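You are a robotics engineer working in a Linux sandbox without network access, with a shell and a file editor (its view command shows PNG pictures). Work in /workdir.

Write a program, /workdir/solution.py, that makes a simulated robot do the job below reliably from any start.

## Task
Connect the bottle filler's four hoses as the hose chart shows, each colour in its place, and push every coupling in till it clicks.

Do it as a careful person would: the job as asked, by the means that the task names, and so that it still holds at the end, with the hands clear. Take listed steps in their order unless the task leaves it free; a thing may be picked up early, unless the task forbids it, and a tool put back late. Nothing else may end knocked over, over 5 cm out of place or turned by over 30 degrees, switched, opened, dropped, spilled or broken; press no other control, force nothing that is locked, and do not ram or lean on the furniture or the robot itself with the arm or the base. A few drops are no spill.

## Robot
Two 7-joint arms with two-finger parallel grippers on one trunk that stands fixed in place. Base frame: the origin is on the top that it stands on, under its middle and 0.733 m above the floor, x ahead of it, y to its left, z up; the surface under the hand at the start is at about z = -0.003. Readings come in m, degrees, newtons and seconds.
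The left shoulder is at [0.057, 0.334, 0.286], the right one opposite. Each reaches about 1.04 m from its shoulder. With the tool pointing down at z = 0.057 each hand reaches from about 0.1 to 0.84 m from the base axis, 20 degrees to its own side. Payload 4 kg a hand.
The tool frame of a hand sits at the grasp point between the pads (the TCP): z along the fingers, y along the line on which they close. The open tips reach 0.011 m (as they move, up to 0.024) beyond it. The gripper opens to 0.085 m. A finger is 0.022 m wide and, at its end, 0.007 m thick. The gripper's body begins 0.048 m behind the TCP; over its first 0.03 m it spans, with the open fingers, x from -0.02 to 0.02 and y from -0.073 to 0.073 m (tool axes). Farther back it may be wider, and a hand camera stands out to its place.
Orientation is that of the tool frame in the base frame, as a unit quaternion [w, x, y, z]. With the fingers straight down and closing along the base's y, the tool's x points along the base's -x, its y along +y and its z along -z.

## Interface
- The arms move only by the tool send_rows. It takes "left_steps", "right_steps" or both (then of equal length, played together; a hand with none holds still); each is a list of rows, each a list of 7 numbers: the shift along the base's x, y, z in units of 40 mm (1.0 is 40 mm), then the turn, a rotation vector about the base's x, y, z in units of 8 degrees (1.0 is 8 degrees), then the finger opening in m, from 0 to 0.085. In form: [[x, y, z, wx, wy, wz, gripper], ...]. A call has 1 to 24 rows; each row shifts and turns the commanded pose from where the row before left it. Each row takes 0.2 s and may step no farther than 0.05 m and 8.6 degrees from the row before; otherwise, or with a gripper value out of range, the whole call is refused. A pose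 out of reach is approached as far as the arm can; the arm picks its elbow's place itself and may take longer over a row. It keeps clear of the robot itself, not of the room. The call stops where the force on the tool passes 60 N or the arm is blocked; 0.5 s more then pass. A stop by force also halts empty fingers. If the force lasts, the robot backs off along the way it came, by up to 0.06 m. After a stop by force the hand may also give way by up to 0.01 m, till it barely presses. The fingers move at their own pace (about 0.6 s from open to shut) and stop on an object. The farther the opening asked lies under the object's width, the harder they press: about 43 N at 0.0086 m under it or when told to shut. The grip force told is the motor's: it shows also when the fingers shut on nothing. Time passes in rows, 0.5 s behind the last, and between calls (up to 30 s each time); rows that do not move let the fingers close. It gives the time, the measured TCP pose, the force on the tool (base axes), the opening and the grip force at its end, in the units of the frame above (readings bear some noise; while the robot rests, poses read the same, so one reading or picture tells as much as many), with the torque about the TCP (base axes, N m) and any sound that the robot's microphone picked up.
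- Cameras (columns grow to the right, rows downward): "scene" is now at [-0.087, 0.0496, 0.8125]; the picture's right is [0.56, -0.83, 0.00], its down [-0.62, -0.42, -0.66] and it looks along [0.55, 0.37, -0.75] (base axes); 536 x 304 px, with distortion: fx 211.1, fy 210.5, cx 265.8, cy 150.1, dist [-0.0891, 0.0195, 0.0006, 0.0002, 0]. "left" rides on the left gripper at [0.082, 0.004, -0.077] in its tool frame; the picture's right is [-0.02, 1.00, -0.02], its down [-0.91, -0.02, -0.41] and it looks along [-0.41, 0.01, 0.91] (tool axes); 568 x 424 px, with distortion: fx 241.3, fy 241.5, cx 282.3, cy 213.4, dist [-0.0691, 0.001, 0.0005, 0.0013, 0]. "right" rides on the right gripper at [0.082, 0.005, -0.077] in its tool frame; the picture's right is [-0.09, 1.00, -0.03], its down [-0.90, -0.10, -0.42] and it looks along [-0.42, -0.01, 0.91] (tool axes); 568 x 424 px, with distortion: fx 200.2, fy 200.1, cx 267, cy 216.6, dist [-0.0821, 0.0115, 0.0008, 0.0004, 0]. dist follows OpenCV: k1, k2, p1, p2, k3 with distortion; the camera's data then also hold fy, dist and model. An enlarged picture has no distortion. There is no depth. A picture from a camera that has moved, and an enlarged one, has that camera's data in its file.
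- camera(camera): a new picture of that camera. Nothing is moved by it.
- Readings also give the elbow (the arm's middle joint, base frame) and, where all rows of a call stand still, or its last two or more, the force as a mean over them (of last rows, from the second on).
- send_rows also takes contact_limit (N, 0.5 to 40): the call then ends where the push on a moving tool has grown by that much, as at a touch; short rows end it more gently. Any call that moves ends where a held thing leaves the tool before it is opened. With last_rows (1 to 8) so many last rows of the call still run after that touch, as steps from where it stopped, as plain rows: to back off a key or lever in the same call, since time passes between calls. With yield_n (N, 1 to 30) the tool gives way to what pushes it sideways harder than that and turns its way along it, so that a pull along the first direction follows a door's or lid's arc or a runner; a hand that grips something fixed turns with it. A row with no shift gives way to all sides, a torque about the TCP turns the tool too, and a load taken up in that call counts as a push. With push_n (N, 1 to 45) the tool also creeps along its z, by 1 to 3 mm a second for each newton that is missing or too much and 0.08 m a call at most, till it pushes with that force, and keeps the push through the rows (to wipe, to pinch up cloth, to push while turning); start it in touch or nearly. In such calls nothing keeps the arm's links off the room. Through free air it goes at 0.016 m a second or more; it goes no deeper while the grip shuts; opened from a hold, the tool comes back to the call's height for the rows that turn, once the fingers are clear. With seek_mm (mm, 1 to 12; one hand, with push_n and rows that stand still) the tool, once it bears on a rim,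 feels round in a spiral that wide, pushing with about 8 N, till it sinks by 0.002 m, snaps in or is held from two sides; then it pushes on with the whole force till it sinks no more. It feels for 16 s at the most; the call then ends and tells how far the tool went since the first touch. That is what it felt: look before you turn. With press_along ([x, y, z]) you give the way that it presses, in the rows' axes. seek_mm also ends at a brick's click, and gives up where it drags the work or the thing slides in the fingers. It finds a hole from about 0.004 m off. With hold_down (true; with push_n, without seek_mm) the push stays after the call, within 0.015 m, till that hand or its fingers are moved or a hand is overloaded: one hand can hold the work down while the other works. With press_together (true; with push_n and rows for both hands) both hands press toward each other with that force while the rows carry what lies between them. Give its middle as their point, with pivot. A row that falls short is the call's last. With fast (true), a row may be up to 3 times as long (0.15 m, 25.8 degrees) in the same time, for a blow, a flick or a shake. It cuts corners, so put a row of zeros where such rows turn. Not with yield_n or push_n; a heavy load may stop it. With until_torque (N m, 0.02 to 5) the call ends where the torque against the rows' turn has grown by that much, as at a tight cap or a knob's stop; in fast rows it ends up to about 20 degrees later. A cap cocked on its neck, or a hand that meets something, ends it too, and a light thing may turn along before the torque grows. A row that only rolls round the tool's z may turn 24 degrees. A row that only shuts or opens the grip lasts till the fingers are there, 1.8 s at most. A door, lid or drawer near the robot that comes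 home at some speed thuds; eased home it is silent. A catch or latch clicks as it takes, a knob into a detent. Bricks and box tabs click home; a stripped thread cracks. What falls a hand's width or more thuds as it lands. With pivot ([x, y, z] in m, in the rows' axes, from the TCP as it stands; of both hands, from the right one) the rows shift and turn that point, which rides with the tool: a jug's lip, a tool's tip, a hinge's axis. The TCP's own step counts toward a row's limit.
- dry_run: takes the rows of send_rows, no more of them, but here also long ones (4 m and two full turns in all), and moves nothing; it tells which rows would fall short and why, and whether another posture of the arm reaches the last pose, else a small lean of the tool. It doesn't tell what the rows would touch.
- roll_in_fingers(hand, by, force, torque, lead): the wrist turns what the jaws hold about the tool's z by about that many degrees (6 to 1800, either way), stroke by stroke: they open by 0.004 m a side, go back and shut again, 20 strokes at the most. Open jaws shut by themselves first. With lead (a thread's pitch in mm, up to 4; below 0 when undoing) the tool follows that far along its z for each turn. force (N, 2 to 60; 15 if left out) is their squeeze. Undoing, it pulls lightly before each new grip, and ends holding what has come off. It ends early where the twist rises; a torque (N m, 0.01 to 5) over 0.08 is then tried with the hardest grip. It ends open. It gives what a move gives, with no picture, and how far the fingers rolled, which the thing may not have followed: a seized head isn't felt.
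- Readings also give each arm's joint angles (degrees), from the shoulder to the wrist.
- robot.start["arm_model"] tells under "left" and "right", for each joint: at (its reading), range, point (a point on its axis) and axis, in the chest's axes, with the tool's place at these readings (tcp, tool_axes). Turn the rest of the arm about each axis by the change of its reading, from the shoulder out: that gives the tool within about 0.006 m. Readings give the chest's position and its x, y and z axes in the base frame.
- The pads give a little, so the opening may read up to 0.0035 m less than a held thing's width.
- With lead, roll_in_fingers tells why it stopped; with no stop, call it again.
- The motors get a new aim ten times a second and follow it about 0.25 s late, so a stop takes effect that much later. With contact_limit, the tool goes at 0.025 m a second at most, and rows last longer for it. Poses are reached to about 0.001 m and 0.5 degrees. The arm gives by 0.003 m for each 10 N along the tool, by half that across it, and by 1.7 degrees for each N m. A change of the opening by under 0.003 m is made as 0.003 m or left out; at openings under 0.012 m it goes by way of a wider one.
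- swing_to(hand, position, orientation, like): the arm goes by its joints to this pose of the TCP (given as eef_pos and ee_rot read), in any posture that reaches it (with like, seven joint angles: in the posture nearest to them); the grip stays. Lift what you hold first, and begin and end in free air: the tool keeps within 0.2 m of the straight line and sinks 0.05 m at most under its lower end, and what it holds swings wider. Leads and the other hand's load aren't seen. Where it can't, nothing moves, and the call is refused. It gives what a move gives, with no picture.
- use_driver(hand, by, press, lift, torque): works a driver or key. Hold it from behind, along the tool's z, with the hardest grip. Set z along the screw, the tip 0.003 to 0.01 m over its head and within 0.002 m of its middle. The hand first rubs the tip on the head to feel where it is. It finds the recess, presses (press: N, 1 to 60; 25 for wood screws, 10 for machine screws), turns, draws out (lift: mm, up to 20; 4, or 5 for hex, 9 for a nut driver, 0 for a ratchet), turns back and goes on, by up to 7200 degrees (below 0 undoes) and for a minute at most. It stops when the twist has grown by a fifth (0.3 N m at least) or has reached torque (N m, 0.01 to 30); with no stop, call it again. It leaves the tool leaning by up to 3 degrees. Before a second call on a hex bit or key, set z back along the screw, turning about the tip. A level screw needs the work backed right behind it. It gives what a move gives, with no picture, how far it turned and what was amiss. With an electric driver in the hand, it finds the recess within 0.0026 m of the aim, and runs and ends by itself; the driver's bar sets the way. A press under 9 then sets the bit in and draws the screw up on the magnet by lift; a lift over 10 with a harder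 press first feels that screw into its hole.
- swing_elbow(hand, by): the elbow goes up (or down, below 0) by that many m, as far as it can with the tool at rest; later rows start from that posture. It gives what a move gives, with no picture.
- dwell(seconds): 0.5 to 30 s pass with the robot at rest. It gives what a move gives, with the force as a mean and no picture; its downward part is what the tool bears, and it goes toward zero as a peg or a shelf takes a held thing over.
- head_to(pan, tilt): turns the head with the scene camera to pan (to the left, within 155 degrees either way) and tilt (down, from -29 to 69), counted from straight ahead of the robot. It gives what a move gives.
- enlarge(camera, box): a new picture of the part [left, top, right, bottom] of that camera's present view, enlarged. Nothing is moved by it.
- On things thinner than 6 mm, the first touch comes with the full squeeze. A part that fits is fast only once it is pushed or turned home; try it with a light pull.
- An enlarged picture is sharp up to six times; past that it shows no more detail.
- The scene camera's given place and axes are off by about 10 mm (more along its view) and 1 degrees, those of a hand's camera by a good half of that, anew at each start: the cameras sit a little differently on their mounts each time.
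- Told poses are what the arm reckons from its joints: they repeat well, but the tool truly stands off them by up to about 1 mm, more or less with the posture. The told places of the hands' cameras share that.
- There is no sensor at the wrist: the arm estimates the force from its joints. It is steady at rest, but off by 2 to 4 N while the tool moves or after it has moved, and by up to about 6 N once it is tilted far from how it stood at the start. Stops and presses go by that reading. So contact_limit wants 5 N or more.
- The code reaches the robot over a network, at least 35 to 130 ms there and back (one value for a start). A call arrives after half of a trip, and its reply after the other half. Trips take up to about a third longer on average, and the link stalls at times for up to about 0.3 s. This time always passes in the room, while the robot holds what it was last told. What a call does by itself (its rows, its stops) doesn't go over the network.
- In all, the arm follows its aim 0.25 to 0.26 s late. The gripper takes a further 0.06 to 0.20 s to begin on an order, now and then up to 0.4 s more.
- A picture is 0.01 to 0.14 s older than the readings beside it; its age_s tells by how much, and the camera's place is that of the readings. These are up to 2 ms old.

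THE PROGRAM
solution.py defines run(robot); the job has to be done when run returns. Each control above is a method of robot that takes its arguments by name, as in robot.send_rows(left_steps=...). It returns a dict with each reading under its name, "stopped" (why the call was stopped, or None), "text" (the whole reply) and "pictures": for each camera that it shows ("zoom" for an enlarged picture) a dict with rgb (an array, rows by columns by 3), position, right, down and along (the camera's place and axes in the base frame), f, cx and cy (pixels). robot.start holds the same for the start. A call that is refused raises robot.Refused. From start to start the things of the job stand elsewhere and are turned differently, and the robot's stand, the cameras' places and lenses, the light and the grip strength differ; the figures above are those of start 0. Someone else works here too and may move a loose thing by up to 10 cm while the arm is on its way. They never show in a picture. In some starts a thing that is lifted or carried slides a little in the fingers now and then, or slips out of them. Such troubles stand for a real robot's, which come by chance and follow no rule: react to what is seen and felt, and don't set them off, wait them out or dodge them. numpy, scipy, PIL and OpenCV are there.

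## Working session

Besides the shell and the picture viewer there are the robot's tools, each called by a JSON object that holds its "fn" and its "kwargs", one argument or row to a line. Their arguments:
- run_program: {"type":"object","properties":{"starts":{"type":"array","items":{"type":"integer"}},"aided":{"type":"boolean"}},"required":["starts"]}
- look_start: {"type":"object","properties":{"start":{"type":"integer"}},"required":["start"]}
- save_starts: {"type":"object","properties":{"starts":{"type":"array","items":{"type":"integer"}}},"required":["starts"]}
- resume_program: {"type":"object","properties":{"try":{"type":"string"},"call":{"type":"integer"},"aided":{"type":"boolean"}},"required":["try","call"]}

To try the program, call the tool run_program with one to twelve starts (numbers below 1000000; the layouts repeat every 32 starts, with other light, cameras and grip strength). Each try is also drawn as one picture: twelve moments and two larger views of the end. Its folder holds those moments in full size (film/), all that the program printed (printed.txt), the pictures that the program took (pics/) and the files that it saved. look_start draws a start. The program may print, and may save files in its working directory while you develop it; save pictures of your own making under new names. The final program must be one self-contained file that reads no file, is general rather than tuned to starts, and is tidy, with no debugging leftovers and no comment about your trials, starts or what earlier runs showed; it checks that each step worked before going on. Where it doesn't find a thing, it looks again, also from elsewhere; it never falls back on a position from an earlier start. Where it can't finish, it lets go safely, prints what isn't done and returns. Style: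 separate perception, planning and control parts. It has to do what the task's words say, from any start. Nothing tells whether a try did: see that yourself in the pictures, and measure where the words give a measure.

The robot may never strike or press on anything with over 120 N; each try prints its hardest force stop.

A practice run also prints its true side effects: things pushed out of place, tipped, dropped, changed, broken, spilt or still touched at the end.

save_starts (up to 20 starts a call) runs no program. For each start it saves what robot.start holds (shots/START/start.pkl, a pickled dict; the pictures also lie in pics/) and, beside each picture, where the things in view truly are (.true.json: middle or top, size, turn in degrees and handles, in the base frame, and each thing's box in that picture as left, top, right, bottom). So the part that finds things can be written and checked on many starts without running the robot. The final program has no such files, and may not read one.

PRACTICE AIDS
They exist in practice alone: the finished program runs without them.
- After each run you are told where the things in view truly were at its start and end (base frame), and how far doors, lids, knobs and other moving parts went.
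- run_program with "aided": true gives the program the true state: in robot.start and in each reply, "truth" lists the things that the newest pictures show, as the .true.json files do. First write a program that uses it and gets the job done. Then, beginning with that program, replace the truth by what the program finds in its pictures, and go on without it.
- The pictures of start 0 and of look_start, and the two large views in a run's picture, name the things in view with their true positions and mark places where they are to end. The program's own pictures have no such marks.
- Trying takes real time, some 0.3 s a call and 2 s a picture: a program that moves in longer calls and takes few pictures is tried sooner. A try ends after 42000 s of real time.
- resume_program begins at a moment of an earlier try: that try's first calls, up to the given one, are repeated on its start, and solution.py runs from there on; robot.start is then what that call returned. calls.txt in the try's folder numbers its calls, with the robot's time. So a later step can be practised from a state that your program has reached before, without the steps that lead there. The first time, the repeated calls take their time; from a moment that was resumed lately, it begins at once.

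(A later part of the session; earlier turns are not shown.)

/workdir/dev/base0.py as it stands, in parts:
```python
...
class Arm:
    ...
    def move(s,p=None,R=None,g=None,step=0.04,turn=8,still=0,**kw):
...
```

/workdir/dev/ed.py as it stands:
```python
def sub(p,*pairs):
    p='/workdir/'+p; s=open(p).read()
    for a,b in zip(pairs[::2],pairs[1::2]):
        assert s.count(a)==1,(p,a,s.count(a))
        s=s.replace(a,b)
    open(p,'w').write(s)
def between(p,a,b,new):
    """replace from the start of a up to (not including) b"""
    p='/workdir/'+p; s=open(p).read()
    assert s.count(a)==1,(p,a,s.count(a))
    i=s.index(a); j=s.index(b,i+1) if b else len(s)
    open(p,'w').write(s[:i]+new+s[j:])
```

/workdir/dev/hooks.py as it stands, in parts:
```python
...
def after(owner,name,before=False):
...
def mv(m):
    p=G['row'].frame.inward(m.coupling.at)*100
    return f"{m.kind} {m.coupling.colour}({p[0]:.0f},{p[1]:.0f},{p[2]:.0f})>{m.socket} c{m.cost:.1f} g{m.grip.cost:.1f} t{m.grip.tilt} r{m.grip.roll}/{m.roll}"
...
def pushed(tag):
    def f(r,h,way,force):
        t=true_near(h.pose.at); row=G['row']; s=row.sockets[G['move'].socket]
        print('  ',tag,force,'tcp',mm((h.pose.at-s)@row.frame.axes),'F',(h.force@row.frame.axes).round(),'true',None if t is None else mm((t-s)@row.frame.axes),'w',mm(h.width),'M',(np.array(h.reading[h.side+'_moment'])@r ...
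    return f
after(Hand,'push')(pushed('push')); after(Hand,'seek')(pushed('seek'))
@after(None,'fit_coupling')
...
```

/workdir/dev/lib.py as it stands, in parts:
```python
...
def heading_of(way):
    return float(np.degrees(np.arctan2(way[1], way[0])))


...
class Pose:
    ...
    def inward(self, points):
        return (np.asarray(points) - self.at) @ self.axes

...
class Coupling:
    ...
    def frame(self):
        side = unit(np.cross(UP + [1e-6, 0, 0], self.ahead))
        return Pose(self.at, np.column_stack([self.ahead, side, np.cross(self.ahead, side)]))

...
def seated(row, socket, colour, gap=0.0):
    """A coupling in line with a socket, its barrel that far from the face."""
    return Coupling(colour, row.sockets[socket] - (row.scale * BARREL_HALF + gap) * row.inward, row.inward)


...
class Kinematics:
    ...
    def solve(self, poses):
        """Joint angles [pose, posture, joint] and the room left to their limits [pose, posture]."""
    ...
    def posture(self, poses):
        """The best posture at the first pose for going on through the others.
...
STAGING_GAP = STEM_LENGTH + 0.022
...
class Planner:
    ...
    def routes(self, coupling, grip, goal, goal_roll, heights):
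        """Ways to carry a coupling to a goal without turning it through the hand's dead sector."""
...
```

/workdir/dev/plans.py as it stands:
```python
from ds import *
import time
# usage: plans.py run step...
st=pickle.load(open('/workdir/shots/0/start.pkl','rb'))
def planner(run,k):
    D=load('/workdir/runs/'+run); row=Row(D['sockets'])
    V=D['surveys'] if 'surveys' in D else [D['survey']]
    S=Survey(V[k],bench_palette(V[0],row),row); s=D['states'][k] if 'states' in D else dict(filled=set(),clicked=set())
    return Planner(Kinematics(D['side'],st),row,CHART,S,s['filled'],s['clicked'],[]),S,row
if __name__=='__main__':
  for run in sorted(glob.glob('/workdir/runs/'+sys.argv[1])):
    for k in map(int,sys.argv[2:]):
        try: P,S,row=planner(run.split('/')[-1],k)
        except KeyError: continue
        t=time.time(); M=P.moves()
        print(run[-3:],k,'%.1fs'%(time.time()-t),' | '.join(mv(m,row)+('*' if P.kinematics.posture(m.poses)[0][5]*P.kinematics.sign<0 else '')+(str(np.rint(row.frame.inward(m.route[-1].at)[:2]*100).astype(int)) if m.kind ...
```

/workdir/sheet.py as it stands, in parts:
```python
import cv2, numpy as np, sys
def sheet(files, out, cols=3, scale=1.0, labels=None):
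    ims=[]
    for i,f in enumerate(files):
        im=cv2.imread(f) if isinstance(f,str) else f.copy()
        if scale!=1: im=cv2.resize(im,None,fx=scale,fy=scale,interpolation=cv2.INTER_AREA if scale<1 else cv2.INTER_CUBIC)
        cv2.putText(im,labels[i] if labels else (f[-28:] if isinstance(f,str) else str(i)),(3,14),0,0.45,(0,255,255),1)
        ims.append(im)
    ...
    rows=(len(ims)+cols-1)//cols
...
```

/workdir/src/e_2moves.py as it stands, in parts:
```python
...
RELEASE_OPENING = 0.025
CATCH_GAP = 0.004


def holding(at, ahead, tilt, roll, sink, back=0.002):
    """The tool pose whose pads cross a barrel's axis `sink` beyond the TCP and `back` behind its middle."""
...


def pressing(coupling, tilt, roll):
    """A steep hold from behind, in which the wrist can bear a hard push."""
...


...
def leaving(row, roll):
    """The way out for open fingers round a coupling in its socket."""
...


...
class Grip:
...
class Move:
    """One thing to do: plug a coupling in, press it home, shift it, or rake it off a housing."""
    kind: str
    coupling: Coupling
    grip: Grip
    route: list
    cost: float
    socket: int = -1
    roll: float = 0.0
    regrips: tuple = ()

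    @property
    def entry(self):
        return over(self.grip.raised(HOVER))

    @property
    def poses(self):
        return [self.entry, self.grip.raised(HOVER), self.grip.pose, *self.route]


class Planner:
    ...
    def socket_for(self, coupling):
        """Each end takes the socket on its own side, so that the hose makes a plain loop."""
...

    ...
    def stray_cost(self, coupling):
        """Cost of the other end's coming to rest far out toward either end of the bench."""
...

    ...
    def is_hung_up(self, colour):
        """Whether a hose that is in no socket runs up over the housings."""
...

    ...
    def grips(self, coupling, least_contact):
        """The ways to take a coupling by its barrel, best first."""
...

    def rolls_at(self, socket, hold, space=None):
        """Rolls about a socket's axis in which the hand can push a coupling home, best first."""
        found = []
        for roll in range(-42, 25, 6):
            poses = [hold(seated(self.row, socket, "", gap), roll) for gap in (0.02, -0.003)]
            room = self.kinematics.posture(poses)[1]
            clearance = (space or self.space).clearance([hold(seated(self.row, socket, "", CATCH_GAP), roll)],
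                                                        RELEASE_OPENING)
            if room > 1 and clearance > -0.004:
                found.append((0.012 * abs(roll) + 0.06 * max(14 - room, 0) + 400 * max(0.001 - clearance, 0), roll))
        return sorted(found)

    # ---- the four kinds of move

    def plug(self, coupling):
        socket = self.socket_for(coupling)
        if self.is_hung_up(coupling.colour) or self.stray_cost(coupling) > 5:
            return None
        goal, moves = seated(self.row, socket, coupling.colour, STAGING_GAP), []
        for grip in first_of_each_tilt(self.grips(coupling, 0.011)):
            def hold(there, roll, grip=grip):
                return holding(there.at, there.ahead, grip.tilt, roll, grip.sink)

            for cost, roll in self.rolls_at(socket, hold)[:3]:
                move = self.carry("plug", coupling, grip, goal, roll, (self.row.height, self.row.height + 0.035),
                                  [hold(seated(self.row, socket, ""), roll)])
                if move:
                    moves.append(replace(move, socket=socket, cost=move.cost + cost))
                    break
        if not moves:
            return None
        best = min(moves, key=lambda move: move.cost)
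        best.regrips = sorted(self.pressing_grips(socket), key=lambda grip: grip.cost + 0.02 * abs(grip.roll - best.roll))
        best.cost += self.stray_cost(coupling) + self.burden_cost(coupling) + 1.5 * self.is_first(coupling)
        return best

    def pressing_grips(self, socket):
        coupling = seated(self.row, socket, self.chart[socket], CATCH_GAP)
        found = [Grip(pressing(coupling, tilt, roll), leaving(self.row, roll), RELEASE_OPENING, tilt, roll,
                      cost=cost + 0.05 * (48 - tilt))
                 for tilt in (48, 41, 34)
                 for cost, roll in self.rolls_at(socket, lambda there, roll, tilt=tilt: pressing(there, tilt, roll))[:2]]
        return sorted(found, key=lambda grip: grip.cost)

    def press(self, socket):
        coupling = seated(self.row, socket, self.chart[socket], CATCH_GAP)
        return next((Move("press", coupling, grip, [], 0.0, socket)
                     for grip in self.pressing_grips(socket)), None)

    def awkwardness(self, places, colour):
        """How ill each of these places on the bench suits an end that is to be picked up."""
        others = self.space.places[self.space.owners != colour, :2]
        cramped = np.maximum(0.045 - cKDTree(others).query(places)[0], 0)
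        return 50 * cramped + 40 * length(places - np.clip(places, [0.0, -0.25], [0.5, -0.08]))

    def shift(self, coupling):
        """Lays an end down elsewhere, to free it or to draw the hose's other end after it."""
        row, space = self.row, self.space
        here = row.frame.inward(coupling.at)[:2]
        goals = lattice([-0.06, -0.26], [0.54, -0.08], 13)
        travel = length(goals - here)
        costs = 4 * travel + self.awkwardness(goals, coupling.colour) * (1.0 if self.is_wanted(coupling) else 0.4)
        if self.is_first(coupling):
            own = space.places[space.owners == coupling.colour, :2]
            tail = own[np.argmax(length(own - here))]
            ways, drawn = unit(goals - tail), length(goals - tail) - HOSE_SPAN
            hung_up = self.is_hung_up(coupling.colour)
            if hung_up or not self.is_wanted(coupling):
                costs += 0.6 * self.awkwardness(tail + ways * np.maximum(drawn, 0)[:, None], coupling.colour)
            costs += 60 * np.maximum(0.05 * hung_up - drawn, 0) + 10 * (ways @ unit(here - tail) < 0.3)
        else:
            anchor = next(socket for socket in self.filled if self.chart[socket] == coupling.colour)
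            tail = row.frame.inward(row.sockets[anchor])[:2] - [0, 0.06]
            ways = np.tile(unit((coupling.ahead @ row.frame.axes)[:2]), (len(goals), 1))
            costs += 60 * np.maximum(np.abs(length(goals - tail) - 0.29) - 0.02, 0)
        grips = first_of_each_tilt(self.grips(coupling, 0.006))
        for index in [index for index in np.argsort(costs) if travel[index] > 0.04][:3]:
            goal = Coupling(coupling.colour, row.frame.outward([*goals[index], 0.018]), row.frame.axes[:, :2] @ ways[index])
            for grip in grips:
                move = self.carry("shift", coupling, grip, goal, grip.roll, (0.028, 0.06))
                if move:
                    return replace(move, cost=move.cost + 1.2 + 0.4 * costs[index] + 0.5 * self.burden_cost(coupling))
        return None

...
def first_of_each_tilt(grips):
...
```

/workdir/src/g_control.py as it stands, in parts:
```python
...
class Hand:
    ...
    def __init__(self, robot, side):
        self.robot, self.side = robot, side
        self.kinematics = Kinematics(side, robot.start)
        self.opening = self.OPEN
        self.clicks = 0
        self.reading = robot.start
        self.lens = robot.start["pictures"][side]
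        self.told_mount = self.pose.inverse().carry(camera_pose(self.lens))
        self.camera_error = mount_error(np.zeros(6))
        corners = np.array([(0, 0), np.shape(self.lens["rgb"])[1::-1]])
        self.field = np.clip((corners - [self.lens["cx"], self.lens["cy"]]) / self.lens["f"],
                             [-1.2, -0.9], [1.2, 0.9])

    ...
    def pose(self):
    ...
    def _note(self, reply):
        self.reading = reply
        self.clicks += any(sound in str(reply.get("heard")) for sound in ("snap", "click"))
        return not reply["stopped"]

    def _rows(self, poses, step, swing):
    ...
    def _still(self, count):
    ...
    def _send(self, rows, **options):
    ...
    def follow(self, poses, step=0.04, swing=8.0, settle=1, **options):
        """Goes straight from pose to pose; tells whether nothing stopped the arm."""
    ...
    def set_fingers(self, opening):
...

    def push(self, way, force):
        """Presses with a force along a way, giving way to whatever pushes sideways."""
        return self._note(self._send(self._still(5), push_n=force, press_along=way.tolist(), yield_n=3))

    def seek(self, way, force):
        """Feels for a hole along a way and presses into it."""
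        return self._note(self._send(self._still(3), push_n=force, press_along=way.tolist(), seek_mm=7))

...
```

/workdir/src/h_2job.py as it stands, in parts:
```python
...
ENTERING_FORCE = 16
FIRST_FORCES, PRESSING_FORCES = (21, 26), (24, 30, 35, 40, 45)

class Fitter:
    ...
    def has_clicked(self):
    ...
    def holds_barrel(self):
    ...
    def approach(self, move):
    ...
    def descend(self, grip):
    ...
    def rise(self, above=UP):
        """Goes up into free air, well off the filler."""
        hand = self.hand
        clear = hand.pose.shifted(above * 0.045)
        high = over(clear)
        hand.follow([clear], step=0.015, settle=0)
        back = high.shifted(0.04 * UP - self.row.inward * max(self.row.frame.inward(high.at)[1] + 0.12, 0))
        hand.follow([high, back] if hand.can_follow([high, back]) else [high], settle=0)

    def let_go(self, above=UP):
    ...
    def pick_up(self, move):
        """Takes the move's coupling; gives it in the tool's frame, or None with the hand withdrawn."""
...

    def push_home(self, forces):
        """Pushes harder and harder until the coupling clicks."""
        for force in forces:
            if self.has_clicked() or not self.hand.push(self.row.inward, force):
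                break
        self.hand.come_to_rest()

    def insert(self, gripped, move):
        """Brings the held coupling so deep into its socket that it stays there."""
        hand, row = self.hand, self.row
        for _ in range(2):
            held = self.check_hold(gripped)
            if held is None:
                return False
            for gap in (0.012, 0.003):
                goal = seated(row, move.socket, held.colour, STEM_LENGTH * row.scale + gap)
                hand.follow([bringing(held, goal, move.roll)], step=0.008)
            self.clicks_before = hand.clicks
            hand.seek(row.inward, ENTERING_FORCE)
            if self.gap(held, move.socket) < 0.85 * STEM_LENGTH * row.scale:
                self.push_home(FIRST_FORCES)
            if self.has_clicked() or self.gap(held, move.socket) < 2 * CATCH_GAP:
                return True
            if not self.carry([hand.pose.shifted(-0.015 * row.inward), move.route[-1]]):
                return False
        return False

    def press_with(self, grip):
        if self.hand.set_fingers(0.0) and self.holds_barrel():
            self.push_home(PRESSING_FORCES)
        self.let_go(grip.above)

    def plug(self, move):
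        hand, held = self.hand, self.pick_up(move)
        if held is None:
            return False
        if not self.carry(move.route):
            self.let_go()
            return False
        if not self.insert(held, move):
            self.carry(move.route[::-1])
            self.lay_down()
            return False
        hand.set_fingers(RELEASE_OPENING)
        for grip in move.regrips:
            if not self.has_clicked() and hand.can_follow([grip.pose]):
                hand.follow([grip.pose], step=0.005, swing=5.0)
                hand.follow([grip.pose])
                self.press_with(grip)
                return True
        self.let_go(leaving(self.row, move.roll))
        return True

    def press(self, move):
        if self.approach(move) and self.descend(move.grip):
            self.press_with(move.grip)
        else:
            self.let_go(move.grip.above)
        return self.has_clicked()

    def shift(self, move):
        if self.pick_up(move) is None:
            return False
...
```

```bash
cd /workdir && ls runs | tail -12; cut -c1-170 runs/019*/log.txt | head -40; cat dev/ds.py; cat src/c_1sockets.py | head -70
```

```text
016_start0
016_start171
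017_start0
017_start1
017_start2
017_start3
017_start4
017_start5
017_start6
017_start7
018_start0
019_start0
   start 0 tcp [  1.1 -26.9  21.3] F [ -4. -26.   2.] true [  0.  -16.3   1. ] w 15.7 M [ 0.1  -0.17  0.26] tilt 19.9 yaw -0.9
   relax 0 tcp [  0.7 -27.2  20.9] F [ 4. -3. -5.] true [  0.  -16.3   1. ] w 15.7 M [ 0.14 -0.29  0.  ] tilt 20.7 yaw -0.7
CASE roll
   at 0 tcp [ -0.3 -32.   18.5] F [ 5.  8. -8.] true [ -1.  -19.3  -0. ] w 15.1 M [-0.26 -0.38 -0.23] tilt 24.7 yaw -0.1
   w14 0 tcp [ -0.2 -27.6  19.3] F [ -1. -13.  -2.] true [  0.  -16.3  -0. ] w 15.1 M [-0.3  -0.17  0.  ] tilt 23.7 yaw -0.2
   w17 0 tcp [  0.1 -26.8  19.2] F [ -1. -18.  -1.] true [  0.  -15.3  -0. ] w 15.7 M [-0.31 -0.03  0.12] tilt 23.4 yaw -0.4
   w20 0 tcp [  0.2 -26.2  19.4] F [ -1. -21.   2.] true [  0.  -14.3  -0. ] w 15.7 M [-0.57  0.28  0.34] tilt 23.2 yaw -0.4
   heard snap 322.9
   w23 0 tcp [  0.1 -22.4  19.4] F [ -2. -23.   1.] true [  0.1 -10.3  -0. ] w 15.7 M [-0.17  0.21  0.21] tilt 23.3 yaw -0.3
RESULT roll 23 True
   relax 0 tcp [ -0.2 -22.7  18.9] F [ 5. -3. -6.] true [  0.1 -10.3  -0. ] w 15.7 M [ 0.08  0.09 -0.02] tilt 24.3 yaw -0.1
   pull 0 tcp [ -0.2 -22.8  18.9] F [ 6.  3. -8.] true [  0.1 -10.3  -0. ] w 15.7 M [ 0.13  0.02 -0.08] tilt 24.4 yaw -0.2
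   pull 0 tcp [ -0.3 -22.7  18.6] F [ 8. 10. -9.] true [  0.1 -10.3  -0. ] w 15.7 M [ 0.13 -0.01 -0.15] tilt 24.6 yaw -0.1
   pull 0 tcp [ -0.5 -22.9  18.4] F [ 10.  17. -11.] true [  0.1 -10.3  -0. ] w 15.7 M [ 0.2  -0.08 -0.23] tilt 24.8 yaw -0.1
   pull 0 tcp [ -0.6 -23.   18.3] F [ 11.  21. -12.] true [ -0.9 -10.3  -0. ] w 15.1 M [ 0.23 -0.1  -0.27] tilt 25.2 yaw -0.1
   pull 0 tcp [ -0.8 -23.2  18.4] F [ 14.  28. -14.] true [ -0.9 -10.3  -0. ] w 15.7 M [ 0.17 -0.15 -0.34] tilt 25.7 yaw -0.0
   pull 0 tcp [ -0.9 -25.3  19. ] F [ 12.  30. -13.] true [ -1.  -13.3  -0. ] w 15.7 M [-0.   -0.32 -0.4 ] tilt 25.7 yaw -0.0
   heard pop 331.2
   pull 0 tcp [ -3.4 -40.6  23.5] F [-1. -0.  2.] true [ -4.1 -28.2   4. ] w 15.7 M [ 0.09 -0.13  0.07] tilt 24.7 yaw -0.6
CASE none
   at 0 tcp [ -0.4 -32.7  19.8] F [ -7. -13.   6.] true [ -1.  -20.3  -0. ] w 15.7 M [ 0.37 -0.14  0.21] tilt 24.8 yaw 0.1
   w14 0 tcp [ -0.4 -32.7  19.8] F [ -7. -14.   7.] true [ -1.  -20.3  -0. ] w 15.7 M [ 0.37 -0.12  0.23] tilt 24.7 yaw 0.2
   w17 0 tcp [ -0.4 -29.   19.9] F [ -8. -14.   7.] true [ -1.  -16.3   1. ] w 15.7 M [ 0.4  -0.17  0.32] tilt 24.6 yaw 0.1
   w20 0 tcp [ -0.4 -28.2  19.9] F [ -9. -19.   8.] true [ -1.  -16.3   1. ] w 15.7 M [ 0.35 -0.22  0.28] tilt 24.3 yaw 0.1
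   w23 0 tcp [ -0.3 -28.2  19.7] F [-10. -22.   9.] true [  0.  -16.3  -0. ] w 15.7 M [ 0.3  -0.09  0.35] tilt 24.6 yaw 0.2
   w26 0 tcp [ -0.1 -27.2  20.1] F [-10. -25.  10.] true [  0.  -15.3   1. ] w 15.7 M [0.18 0.05 0.47] tilt 24.4 yaw 0.1
   w29 0 tcp [  0.  -27.   20.3] F [-11. -28.  11.] true [  0.  -15.3   1. ] w 15.7 M [0.07 0.07 0.51] tilt 24.0 yaw 0.0
   w32 0 tcp [  0.1 -26.7  20.3] F [-10. -30.  12.] true [  0.  -15.3   1. ] w 15.7 M [ 0.21 -0.04  0.44] tilt 23.4 yaw 0.1
RESULT none 32 False
   relax 0 tcp [ -0.4 -27.4  18.8] F [-3. -6.  4.] true [  0.  -15.3  -0. ] w 15.7 M [ 0.27 -0.05  0.25] tilt 25.5 yaw 0.2
CASE roll y
   at 0 tcp [  2.1 -42.3  17.3] F [0. 2. 1.] true [  1.9 -30.3  -2. ] w 15.7 M [-0.12 -0.01  0.19] tilt 24.0 yaw 0.4
   w14 0 tcp [  3.7 -36.7  16.2] F [ -2. -15.   2.] true [  3.9 -25.3  -4. ] w 15.7 M [-0.02 -0.18  0.  ] tilt 22.9 yaw 1.8
   w17 0 tcp [  4.  -36.7  15.9] F [ -1. -17.  -0.] true [  3.9 -25.3  -4. ] w 15.7 M [-0.08 -0.04  0.09] tilt 22.9 yaw 2.3
   w20 0 tcp [  2.9 -36.9  15.1] F [ -2. -19.  -1.] true [  2.9 -25.3  -4. ] w 15.7 M [-0.35 -0.26 -0.06] tilt 23.7 yaw 3.8
   w23 0 tcp [  3.4 -37.4  14.3] F [ -2. -22.  -0.] true [  3.9 -25.3  -5. ] w 15.7 M [-0.37 -0.15  0.13] tilt 25.0 yaw 3.2
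   w26 0 tcp [  4.  -38.8  11.7] F [  2. -27.  -0.] true [  3.9 -25.3  -7. ] w 15.7 M [-0.08  0.09  0.2 ] tilt 29.1 yaw 3.4
   w29 0 tcp [  2.8 -38.3  12.8] F [ -0. -27.   4.] true [  2.9 -25.3  -6. ] w 15.7 M [-0.36 -0.19  0.1 ] tilt 27.3 yaw 5.2
   STOP stopped in row 13 (right hand): the arm was blocked; the commanded pose is now the measured one [243 -37  68] [  2.2  -30.01   3.51]
   w32 0 tcp [  2.6 -37.7  13.5] F [  2. -30.   4.] true [  2.9 -25.3  -5. ] w 15.7 M [-0.12 -0.04  0.17] tilt 26.4 yaw 5.3
import sys,pickle,glob
sys.path[:0]=['/workdir','/workdir/dev']
from lib import *
from sheet import sheet
np.set_printoptions(precision=4,suppress=True,linewidth=170)
def rev(x):
    if isinstance(x,dict) and 'ahead' in x: return Coupling(**x)
    if isinstance(x,dict) and 'pose' in x: return Pose(x['at'],x['axes'])
    if isinstance(x,dict) and 'view' in x: return {k:rev(v) for k,v in x.items()}
    if isinstance(x,dict) and 'rgb' in x: return View(np.ascontiguousarray(cv2.imdecode(x['rgb'],-1)[...,::(-1 if 'jpg' in x else 1)]),cv2.imdecode(x['clear'],-1),Pose(x['at'],x['axes']),x['f'],x['c'])
    if isinstance(x,list): return [rev(y) for y in x]
    return x
def load(p):
    return {k:rev(v) for k,v in pickle.load(open(p+'/data.pkl','rb')).items()}
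def bgr(v): return np.ascontiguousarray(v.rgb[...,::-1])
BGR=dict(red=(0,0,255),blue=(255,120,0),yellow=(0,220,255),green=(0,200,0))
def plan_picture(S,row,k=900):
    im=np.full((int(0.72*k),int(0.9*k),3),40,np.uint8)
    P=lambda p:(int((p[0]+0.2)*k),int((0.08-p[1])*k)); Q=lambda p:(int((p[0]+0.2)*k),int((0.66-p[2])*k))
    for lo,hi in row.housings(): cv2.rectangle(im,P(lo),P(hi),(150,150,150))
    for s in row.frame.inward(row.sockets): cv2.circle(im,P(s),3,(255,255,255))
    cv2.line(im,Q([-1,0,0]),Q([1,0,0]),(120,120,120)); cv2.line(im,P([-1,-.31]),P([1,-.31]),(80,80,80))
    for c in COLOURS:
        for p in row.frame.inward(S.points[c]): cv2.circle(im,P(p),1,BGR[c],-1); cv2.circle(im,Q(p),1,BGR[c],-1)
    for c in S.couplings:
        a,b=row.frame.inward([c.at,c.at+0.035*c.ahead])
        for F in (P,Q): cv2.circle(im,F(a),int(.008*k),BGR[c.colour]); cv2.line(im,F(a),F(b),(255,255,255))
    return im
CHART=('red','red','blue','blue','yellow','green','green','yellow')
def mv(m,row):
    p=row.frame.inward(m.coupling.at)*100
    return f"{m.kind} {m.coupling.colour}({p[0]:.0f},{p[1]:.0f})>{m.socket} c{m.cost:.1f} g{m.grip.cost:.1f} t{m.grip.tilt} r{m.grip.roll}/{m.roll}"
# ======================================================================================
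# Perception: the row of sockets
# ======================================================================================

SOCKET_NAMES = ("tank OUT", "pump IN", "pump OUT", "splitter IN", "splitter A", "splitter B",
                "spout B", "spout A")
SOCKET_SPACING = np.array([0.0, 0.104, 0.166, 0.241, 0.295, 0.349, 0.428, 0.501])
SOCKET_HEIGHT = 0.054
HOLE_RADIUS, RING_RADIUS = 0.005, 0.012
# Each housing's sockets, half width and height.
HOUSINGS = (([0], 0.058, 0.175), ([1, 2], 0.062, 0.112), ([3, 4, 5], 0.086, 0.112),
            ([6, 7], 0.068, 0.112))
PUMP, SPLITTER = 1, 2


@dataclass
class Row:
    """The filler's eight sockets, from the tank to the last spout."""
    sockets: np.ndarray

    def __post_init__(self):
        middle = self.sockets.mean(0)
        along = np.linalg.svd((self.sockets - middle) * [1, 1, 0])[2][0]
        self.along = along * np.sign(along @ (self.sockets[-1] - self.sockets[0]))
        self.inward = np.cross(UP, self.along)
        places = (self.sockets - middle) @ self.along
        # The spans within the pump, the splitter and the spouts tell the size of all parts.
        spans = np.array([0, -1, 1, -1, 0, 1, -1, 1])
        self.scale = float(np.clip(spans @ places / (spans @ SOCKET_SPACING), 0.85, 1.15))
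        self.height = SOCKET_HEIGHT * self.scale
        origin = middle + self.along * places[0] - self.height * UP
        # On the bench under the tank's socket: x along the row, y into the sockets.
        self.frame = Pose(origin, np.column_stack([self.along, self.inward, UP]))

    def housings(self):
        """Boxes (low corner, high corner) round the tank, pump, splitter and spouts, in the row's frame."""
        places = self.frame.inward(self.sockets)
        boxes = []
        for numbers, half_width, top in HOUSINGS:
            middle = places[numbers].mean(0) * [1, 1, 0]
            boxes.append(middle + self.scale * np.array([[-half_width, 0, 0], [half_width, 0.11, top]]))
        return np.array(boxes)


def grey_of(view, blur):
    return cv2.GaussianBlur(view.rgb.astype(np.float32).mean(2), (0, 0), blur)


def face_circle(along, radius, count):
    angles = np.linspace(0, 2 * np.pi, count, endpoint=False)[:, None]
    return radius * (np.cos(angles) * along + np.sin(angles) * UP)


def ring_response(view, centres, along):
    """How much each place looks like a dark hole in an evenly light ring."""
    grey = grey_of(view, 0.7)
    hole = np.array([view.sample(grey, centres + offset)
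                     for offset in face_circle(along, 0.5 * HOLE_RADIUS, 4)])
    ring = np.array([view.sample(grey, centres + offset)
                     for offset in face_circle(along, 0.48 * (HOLE_RADIUS + RING_RADIUS), 10)])
    contrast = ring.mean(0) - hole.mean(0) - 2 * ring.std(0) - hole.std(0)
    return np.where(view.shows(centres), contrast / (ring.mean(0) + 5), -1.0)


def find_row(view):
    """The rough places of the sockets, from one standpoint; None if they are not all there."""
    x, y = np.meshgrid(np.arange(0.1, 1.1, 0.0015), np.arange(0.1, 0.7, 0.0018))
    grid = np.stack([x, y + view.camera.at[1], np.full_like(x, SOCKET_HEIGHT - 0.004)], -1)
    response = ring_response(view, grid, direction(0))
    is_peak = (response == ndimage.maximum_filter(response, 9)) & (response > 0.02)
```

```bash
cd /workdir && cat > tmp/e.py <<'EOF'
import sys; sys.path.insert(0,'/workdir/dev')
from ed import *
between('src/g_control.py','    def push(self, way, force):','    def seek(', '''    def push(self, way, force, pivot, twist):
        """Presses along a way, twisting to and fro about it so that a seal slides in."""
        out, back = ([0.0] * 3 + (way * share * twist / self.ROW_TURN).tolist() + [self.opening]
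                     for share in (1 / 3, -1 / 3))
        rows = self._still(2) + 2 * (3 * [out] + 3 * [back]) + self._still(3)
        return self._note(self._send(rows, push_n=force, press_along=way.tolist(),
                                     pivot=(pivot - self.pose.at).tolist()))

    def ease_off(self, way):
        """Takes a push back without drawing away."""
        return self._note(self._send(self._still(6), push_n=1, press_along=way.tolist()))

''')
sub('src/g_control.py','''        self.clicks = 0
''','''        self.clicks = self.pops = 0
''','''        return not reply["stopped"]
''','''        self.pops += "pop" in str(reply.get("heard"))
        return not reply["stopped"]
''')
sub('src/e_2moves.py','    regrips: tuple = ()\n','    twist: float = 0.0\n','CATCH_GAP = 0.004\n','CATCH_GAP = 0.004\nTWIST = 9\n',
'''        best.regrips = sorted(self.pressing_grips(socket), key=lambda grip: grip.cost + 0.02 * abs(grip.roll - best.roll))
''','',
'for cost, roll in self.rolls_at(socket, hold)[:3]:','for cost, roll, twist in self.rolls_at(socket, hold)[:3]:',
'replace(move, socket=socket, cost=move.cost + cost)','replace(move, socket=socket, twist=twist, cost=move.cost + cost)')
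between('src/e_2moves.py','    def rolls_at(','    # ---- the four kinds','''    def rolls_at(self, socket, hold):
        """Rolls about a socket's axis in which the hand can push a coupling home, best first.

        Each comes with its cost before it and, after it, the twist for which there is the most room.
        """
        costs = {}
        for roll in range(-42 - TWIST, 25 + TWIST, 3):
            poses = [hold(seated(self.row, socket, "", gap), roll) for gap in (0.02, CATCH_GAP, -0.003)]
            room = self.kinematics.posture(poses)[1]
            clearance = self.space.clearance(poses[1:2], RELEASE_OPENING)
            costs[roll] = (0.012 * abs(roll) + 0.06 * max(14 - room, 0) + 400 * max(0.001 - clearance, 0)
                           + 100 * (room < 1 or clearance < -0.004))
        return sorted((costs[roll], roll, TWIST if costs[roll + TWIST] < costs[roll - TWIST] else -TWIST)
                      for roll in range(-42, 25, 6) if costs[roll] < 100)

''')
between('src/e_2moves.py','    def pressing_grips(','    def awkwardness(','''    def press(self, socket):
        coupling = seated(self.row, socket, self.chart[socket], CATCH_GAP)
        moves = [Move("press", coupling, Grip(pressing(coupling, tilt, roll), leaving(self.row, roll), RELEASE_OPENING),
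                      [], 0.2 * (cost + 0.05 * (48 - tilt)), socket, roll, twist)
                 for tilt in (48, 41, 34)
                 for cost, roll, twist in self.rolls_at(socket, lambda there, roll, tilt=tilt: pressing(there, tilt, roll))]
        return min(moves, key=lambda move: move.cost, default=None)

''')
sub('src/h_2job.py','FIRST_FORCES, PRESSING_FORCES = (21, 26), (24, 30, 35, 40, 45)','FIRST_FORCES, PRESSING_FORCES = (20, 24, 28, 32), (24, 29, 34, 39, 45)',
'self.push_home(FIRST_FORCES)','self.push_home(move, FIRST_FORCES)')
between('src/h_2job.py','    def push_home(','    def insert(','''    def push_home(self, move, forces):
        """Pushes harder and harder until the coupling clicks."""
        hand, row = self.hand, self.row
        for force in forces:
            if self.has_clicked() or not hand.push(row.inward, force, row.sockets[move.socket], move.twist):
                break

''')
sub('src/h_2job.py','''                self.push_home(move, FIRST_FORCES)
''','''                self.push_home(move, FIRST_FORCES)
            hand.ease_off(row.inward)
''')
between('src/h_2job.py','    def press_with(','    def plug(','')
between('src/h_2job.py','''        hand.set_fingers(RELEASE_OPENING)
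        for grip''','''        self.let_go(leaving''','')
between('src/h_2job.py','    def press(self','    def shift(','''    def press(self, move):
        hand = self.hand
        if self.approach(move) and self.descend(move.grip) and hand.set_fingers(0.0) and self.holds_barrel():
            self.push_home(move, PRESSING_FORCES)
            hand.ease_off(self.row.inward)
        self.let_go(move.grip.above)
        return self.has_clicked()

''')
sub('src/h_2job.py','        hand, held = self.hand, self.pick_up(move)\n','        held = self.pick_up(move)\n',
'''        hand.follow([clear], step=0.015, settle=0)
''','''        if not hand.follow([clear], step=0.015, settle=0):
            hand.follow([clear], step=0.008, settle=0)
''')
sub('dev/hooks.py','def f(r,h,way,force):','def f(r,h,way,force=0,*a):',"after(Hand,'push')(pushed('push'));","after(Hand,'push')(pushed('push')); after(Hand,'ease_off')(pushed('ease'));")
EOF
python3 tmp/e.py && ./build.sh dev/hooks.py && cd dev && cat > ../tmp/t.py <<'EOF'
import sys; sys.path.insert(0,'/workdir/dev')
from plans import *
P,S,row=planner('017_start1',9)
print(P.filled,P.clicked,row.frame.at,heading_of(row.along))
for c in P.loose:
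    print(c.colour,row.frame.inward(c.at),heading_of(c.ahead@row.frame.axes),P.socket_for(c),P.is_hung_up(c.colour),P.stray_cost(c))
    G=P.grips(c,0.011); print(len(G),[(g.tilt,g.roll,round(g.cost,1)) for g in first_of_each_tilt(G)])
    for t in (42,32,25,17,8): print(t,P.kinematics.room([holding(c.at,c.ahead,t,r,0.015) for r in range(-21,22,7)]).round())
print([mv(m,row) for m in P.moves()])
EOF
python3 ../tmp/t.py; grep -v -e '^   ' ../runs/017_start1/log.txt | cut -c1-230 | head -50
```

```text
1751 solution.py
{0, 1, 2, 3, 7} {0, 1, 2, 3, 7} [ 0.312   0.1831 -0.0081] 3.250954426326658
yellow [ 0.2717 -0.2245  0.0086] -161.7380798322087 4 False 0.0
19 [(17, 0, np.float64(0.2)), (8, 0, np.float64(0.4))]
42 [-109. -109. -111. -113. -117. -121. -127.]
32 [-63. -63. -64. -67. -71. -77. -84.]
25 [-28. -27. -29. -32. -37. -44. -52.]
17 [17. 17. 16. 14. 10.  4. -9.]
8 [39. 39. 38. 36. 34. 31. 27.]
green [ 0.3806 -0.1155  0.0088] -25.478483994816113 6 False 0
15 [(17, 0, np.float64(0.2)), (8, 7, np.float64(0.5)), (25, 0, np.float64(0.6))]
42 [-28.   7.  24.  35.  45.  53.  60.]
32 [-52. -22.  14.  30.  41.  51.  59.]
25 [-70. -39.   1.  23.  37.  47.  56.]
17 [-92. -60. -27.  12.  29.  41.  51.]
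8 [-118.  -85.  -52.  -18.   17.   32.   43.]
['shift yellow(27,-22)>-1 c1.7 g0.4 t8 r0/0', 'plug green(38,-12)>6 c5.9 g0.6 t25 r0/-18']
right rrbbyggy scale 0.963 [ 0.312   0.1831 -0.0081] yaw 3.3
S0 t80 r(28,-23,1)h-12p0 r(-6,-16,1)h168p0 b(9,-21,1)h-179p-3 b(45,-22,1)h-1p-1 y(56,-15,1)h2p-0 y(21,-14,1)h176p0 g(3,-2,1)h-176p3 g(38,-6,1)h-18p-0 | gaps 
  plan shift yellow(21,-14,1)>-1 c1.5 g0.2 t17 r0/0 | rake green(38,-6,1)>-1 c1.9 g0.0 t0.0 r0.0/0.0 | shift green(38,-6,1)>-1 c3.0 g0.9 t8 r21/21 | plug red(-7,-16,1)>0 c4.8 g0.0 t25 r0/0
  => ok [] []
S1 t130 r(28,-23,1)h-12p1 r(-6,-16,1)h168p0 b(9,-21,1)h-179p-1 b(45,-22,1)h-1p-2 y(50,-15,1)h-0p-1 y(14,-14,1)h179p-1 g(38,-6,1)h-19p0 g(3,-1,1)h-179p-0 | gaps 
  plan rake green(38,-6,1)>-1 c2.0 g0.0 t0.0 r0.0/0.0 | shift green(38,-6,1)>-1 c2.4 g1.1 t8 r21/21 | plug blue(9,-21,1)>2 c3.0 g1.5 t17 r-14/0 | plug yellow(49,-15,1)>7 c3.6 g0.1 t32 r0/-30
  => ok [] []
S2 t174 r(28,-23,1)h-12p1 r(-6,-16,1)h168p0 b(9,-21,1)h-179p-3 b(45,-22,1)h-0p-2 y(50,-15,1)h-1p-2 y(14,-14,1)h179p-2 g(38,-12,1)h-25p-2 g(5,-1,1)h-175p2 | gaps 
  plan plug blue(9,-21,1)>2 c3.3 g1.8 t17 r-21/0 | plug yellow(49,-15,1)>7 c3.8 g0.1 t32 r0/-30 | plug red(-7,-16,1)>0 c4.8 g0.0 t25 r0/0 | plug blue(45,-22,1)>3 c5.0 g0.0 t25 r0/0
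  => ok [2] []
S3 t250 r(28,-23,1)h-12p0 r(-6,-16,1)h168p0 b(39,-25,1)h-20p-3 y(50,-15,1)h-1p-2 y(14,-14,1)h178p-2 g(5,-1,1)h-172p6 g(38,-12,1)h-25p-2 | gaps 2:-?
  plan press blue(17,-2,5)>2 c0.0 g0.0 t48 r0/0.0 | plug blue(39,-25,1)>3 c0.0 g0.0 t25 r0/0 | plug red(-7,-16,1)>0 c2.3 g0.0 t25 r0/0 | plug yellow(49,-15,1)>7 c4.1 g0.1 t32 r0/-30
  => ok [2] [2]
S4 t289 r(-6,-16,1)h168p1 r(28,-23,1)h-12p1 b(39,-25,1)h-21p-4 y(14,-14,1)h179p-2 y(49,-15,1)h-1p-2 g(38,-12,1)h-25p-2 g(5,-1,1)h179p-2 | gaps 2:-
  plan plug blue(39,-25,1)>3 c0.0 g0.0 t25 r0/0 | plug red(-7,-16,1)>0 c2.3 g0.0 t25 r0/0 | plug yellow(49,-15,1)>7 c4.4 g0.1 t32 r0/-30 | plug green(38,-12,1)>6 c6.4 g0.1 t32 r0/-18
  => ok [2, 3] [2, 3]
S5 t349 r(28,-23,1)h-12p-1 r(-6,-16,1)h168p1 y(50,-15,1)h-1p-1 y(14,-14,1)h178p-2 g(38,-12,1)h-24p-3 g(5,-1,1)h178p-4 | gaps 2:- 3:-
  plan plug red(-7,-16,1)>0 c1.5 g0.0 t25 r0/0 | plug yellow(49,-15,1)>7 c4.1 g0.1 t32 r0/-30 | plug green(38,-12,1)>6 c8.9 g0.4 t25 r0/-18 | plug yellow(14,-14,1)>4 c10.3 g0.6 t17 r-14/0
  => ok [0, 2, 3] [0, 2, 3]
S6 t405 r(21,-26,1)h-28p0 y(50,-15,1)h-1p-2 y(14,-14,1)h178p-1 g(38,-12,1)h-25p-1 g(5,-1,1)h-174p5 | gaps 0:-0.2 2:- 3:-
  plan plug red(21,-26,1)>1 c0.1 g0.1 t32 r0/0 | plug yellow(49,-15,1)>7 c3.6 g0.1 t32 r0/-30 | plug green(38,-12,1)>6 c9.5 g0.5 t25 r0/-18 | plug yellow(14,-14,1)>4 c10.5 g0.7 t17 r-7/0
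  => ok [0, 1, 2, 3] [0, 1, 2, 3]
S7 t467 y(50,-15,1)h-1p-2 y(14,-14,1)h179p-2 g(38,-12,1)h-25p-2 | gaps 0:-0.3 1:-1.8 2:- 3:-
  plan plug yellow(49,-15,1)>7 c3.8 g0.1 t32 r0/-30 | plug green(38,-12,1)>6 c8.1 g0.5 t25 r0/-18 | plug yellow(14,-14,1)>4 c10.2 g0.5 t17 r-14/0
  => ok [0, 1, 2, 3, 7] [0, 1, 2, 3]
S8 t537 y(27,-22,1)h-164p0 g(38,-12,1)h-25p-2 | gaps 0:0.3 1:-1.0 2:- 3:- 7:3.5?
  plan press yellow(50,-2,5)>7 c0.0 g0.6 t48 r-30/0.0 | shift yellow(27,-22,1)>-1 c1.8 g0.4 t8 r0/0 | plug green(38,-12,1)>6 c5.9 g0.3 t25 r0/-18
  => ok [0, 1, 2, 3, 7] [0, 1, 2, 3, 7]
S9 t577 y(27,-22,1)h-162p0 g(38,-12,1)h-26p-0 g(5,-1,1)h-155p19 | gaps 0:0.2 1:-1.4 2:- 3:- 7:0.9
  plan shift yellow(27,-22,1)>-1 c2.0 g0.4 t8 r0/0 | plug green(38,-12,1)>6 c6.0 g0.7 t25 r0/-18
  => ok [0, 1, 2, 3, 7] [0, 1, 2, 3, 7]
S10 t626 y(25,-19,1)h-171p-0 g(38,-12,1)h-24p-4 | gaps 0:-0.3 1:-1.7 2:- 3:- 7:1.0
  plan shift yellow(25,-19,1)>-1 c1.8 g0.5 t8 r-7/-7 | plug green(38,-12,1)>6 c5.5 g0.3 t25 r0/-18
  => ok [0, 1, 2, 3, 7] [0, 1, 2, 3, 7]
S11 t675 y(28,-24,1)h-159p0 g(38,-12,1)h-24p-0 | gaps 0:-0.5 1:-1.2 2:- 3:- 7:0.8
  plan shift yellow(28,-24,1)>-1 c1.6 g0.4 t8 r0/0 | plug green(38,-12,1)>6 c5.1 g0.8 t25 r0/-18
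  => ok [0, 1, 2, 3, 7] [0, 1, 2, 3, 7]
S12 t724 y(27,-22,1)h-164p0 g(38,-12,1)h-25p-0 | gaps 0:-0.5 1:-0.8 2:- 3:- 7:0.7
  plan shift yellow(27,-22,1)>-1 c1.8 g0.4 t8 r0/0 | plug green(38,-12,1)>6 c6.2 g0.8 t25 r0/-18
  => ok [0, 1, 2, 3, 7] [0, 1, 2, 3, 7]
S13 t774 y(29,-26,1)h-150p0 g(38,-12,1)h-25p-2 g(5,-1,1)h-155p19 | gaps 0:-0.8 1:-1.6 2:- 3:- 7:0.7
  plan shift yellow(29,-26,1)>-1 c2.0 g0.4 t8 r0/0 | plug green(38,-12,1)>6 c4.3 g0.5 t25 r0/-18
  => ok [0, 1, 2, 3, 7] [0, 1, 2, 3, 7]
S14 t822 y(27,-22,1)h-164p0 g(38,-12,1)h-25p-2 g(5,-1,1)h-154p17 | gaps 0:-1.1 1:-1.2 2:- 3:- 7:1.0
  plan shift yellow(27,-22,1)>-1 c1.8 g0.4 t8 r0/0 | plug green(38,-12,1)>6 c6.1 g0.5 t25 r0/-18
  => ok [0, 1, 2, 3, 7] [0, 1, 2, 3, 7]
S15 t872 y(29,-26,1)h-150p0 g(5,-1,1)h-175p1 g(38,-12,1)h-25p-0 | gaps 0:0.3 1:-1.3 2:- 3:- 7:0.5
  plan shift yellow(29,-26,1)>-1 c2.0 g0.4 t8 r0/0 | plug green(38,-12,1)>6 c4.3 g0.8 t25 r0/-18
  => ok [0, 1, 2, 3, 7] [0, 1, 2, 3, 7]
S16 t922 y(27,-22,1)h-165p0 g(38,-12,1)h-25p-2 | gaps 0:-0.4 1:-1.5 2:- 3:- 7:0.3
```

```bash
cd /workdir/dev && cat > ../tmp/t.py <<'EOF'
import sys; sys.path.insert(0,'/workdir/dev')
from plans import *
P,S,row=planner('017_start1',9)
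c=P.loose[0]; socket=4
print(P.kinematics.limits)
goal=seated(row,socket,c.colour,STAGING_GAP)
for grip in first_of_each_tilt(P.grips(c,0.011)):
    hold=lambda there,roll: holding(there.at, there.ahead, grip.tilt, roll, grip.sink)
    R=P.rolls_at(socket,hold); print(grip.tilt,grip.roll,[(round(a,2),b,c) for a,b,c in R])
    for cost,roll,tw in R[:2]:
        for route,cst in list(P.routes(c,grip,goal,roll,(row.height,)))[:2]:
            m=Move('plug',c,grip,route,0); J,room=P.kinematics.solve(m.poses)
            print(' roll',roll,P.kinematics.posture(m.poses)[1].round(),P.space.clearance([m.entry,*route],0.017).round(3))
            print('   usual',room[:,0::2].max(1).round(),'\n   other',room[:,1::2].max(1).round())
    k=room[:,0::2].argmax(1)*2
    for i in range(len(k)): print(P.kinematics.SWIVELS[k[i]],J[i,k[i]].round(), J[i,room[i,1::2].argmax()*2+1].round())
    break
EOF
python3 ../tmp/t.py
```

```text
[[-175.  175.]
 [-126.  126.]
 [-175.  175.]
 [  15.  145.]
 [-175.  120.]
 [-117.  117.]
 [-175.  175.]]
17 0 [(np.float64(0.31), 0, -9), (np.float64(0.38), -6, 9), (np.float64(0.45), -12, 9), (np.float64(0.52), -18, 9), (np.float64(0.59), -24, 9), (np.float64(0.67), -30, 9), (np.float64(0.74), -36, 9), (np.float64(1.06), 6, -9), (np.float64(2.11), -42, 9)]
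 roll 0 -14.0 0.023
   usual [-14.  10.  13.  11.   2.  -5.  -3.   3.  11.  18.  25.  31.  31.] 
   other [-14.  10.  13.  11.   2.  -5.  -3.   3.  11.  18.  25.  31.  31.]
 roll 0 -14.0 0.023
   usual [-14.  10.  13.  11.  10.  16.  24.  29.  33.  33.  33.  31.  31.] 
   other [-14.  10.  13.  11.  10.  16.  24.  29.  33.  33.  33.  31.  31.]
 roll -6 -14.0 0.021
   usual [-14.  10.  13.  11.   3.   2.   7.  14.  22.  30.  36.  41.  41.] 
   other [-14.  10.  13.  11.   3.   2.   7.  14.  22.  30.  36.  41.  41.]
 roll -6 -14.0 0.021
   usual [-14.  10.  13.  11.  12.  23.  32.  39.  42.  44.  43.  41.  41.] 
   other [-14.  10.  13.  11.  12.  23.  32.  39.  42.  44.  43.  41.  41.]
71.0 [  28.   76.  -71.    2. -112. -121.  171.] [ 28.  76. -71.   2.  68. 121.  -9.]
36.0 [  22.   75.  -37.   25. -149. -101.  164.] [ 26.  73. -16.  25.  12. 100. -11.]
50.0 [  19.   80.  -51.   28. -135.  -98.  161.] [ 25.  76. -15.  28.  12.  94. -11.]
50.0 [  20.   77.  -51.   26. -136. -102.  161.] [ 32.  74.  21.  26. -21.  99.  -2.]
64.0 [  16.   79.  -66.   27. -130. -100.  134.] [ 16.  79. -66.  27.  50. 100. -46.]
57.0 [  13.   76.  -59.   38. -140.  -88.  111.] [ 32.  69.  21.  38. -34.  86. -42.]
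57.0 [  10.   73.  -60.   47. -140.  -77.   89.] [ 19.  66. -24.  47.   5.  71. -76.]
78.0 [   7.   80.  -81.   54. -116.  -77.   63.] [ 29.  61.  -1.  54. -18.  62. -80.]
64.0 [   9.   74.  -68.   57. -125.  -66.   50.] [  12.   69.  -55.   57.   41.   61. -124.]
71.0 [  10.   76.  -75.   59. -115.  -68.   36.] [  33.   59.   -1.   59.  -16.   51. -104.]
57.0 [  14.   71.  -62.   58. -126.  -61.   34.] [ 45.  61.  23.  58. -40.  55. -99.]
50.0 [  17.   69.  -55.   56. -133.  -58.   35.] [  32.   60.   -9.   56.   -4.   49. -119.]
71.0 [  13.   77.  -75.   56. -112.  -67.   28.] [  42.   61.   15.   56.  -31.   53. -106.]
```

```bash
cd /workdir/dev && cat layouts.py | head -30; python3 layouts.py | cut -c1-200; nproc
```

```text
from ds import *
import json
def layout(s):
    st=pickle.load(open(f'/workdir/shots/{s}/start.pkl','rb'))
    T={}
    for f in glob.glob(f'/workdir/shots/{s}/pics/*.true.json'):
        J=json.load(open(f)); J=J if isinstance(J,list) else J.get('things',J)
        for t in J: T[(t['name'],tuple(np.round(t['centre'],2)))]=t
    ch=[t for t in T.values() if t['name']=='hose chart'][0]
    A=turn(UP,ch['yaw']); o=np.array(ch['centre'])+A@[-0.243,-0.277,0]; o[2]=-0.005
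    return st,Pose(o,A),list(T.values())
2
```

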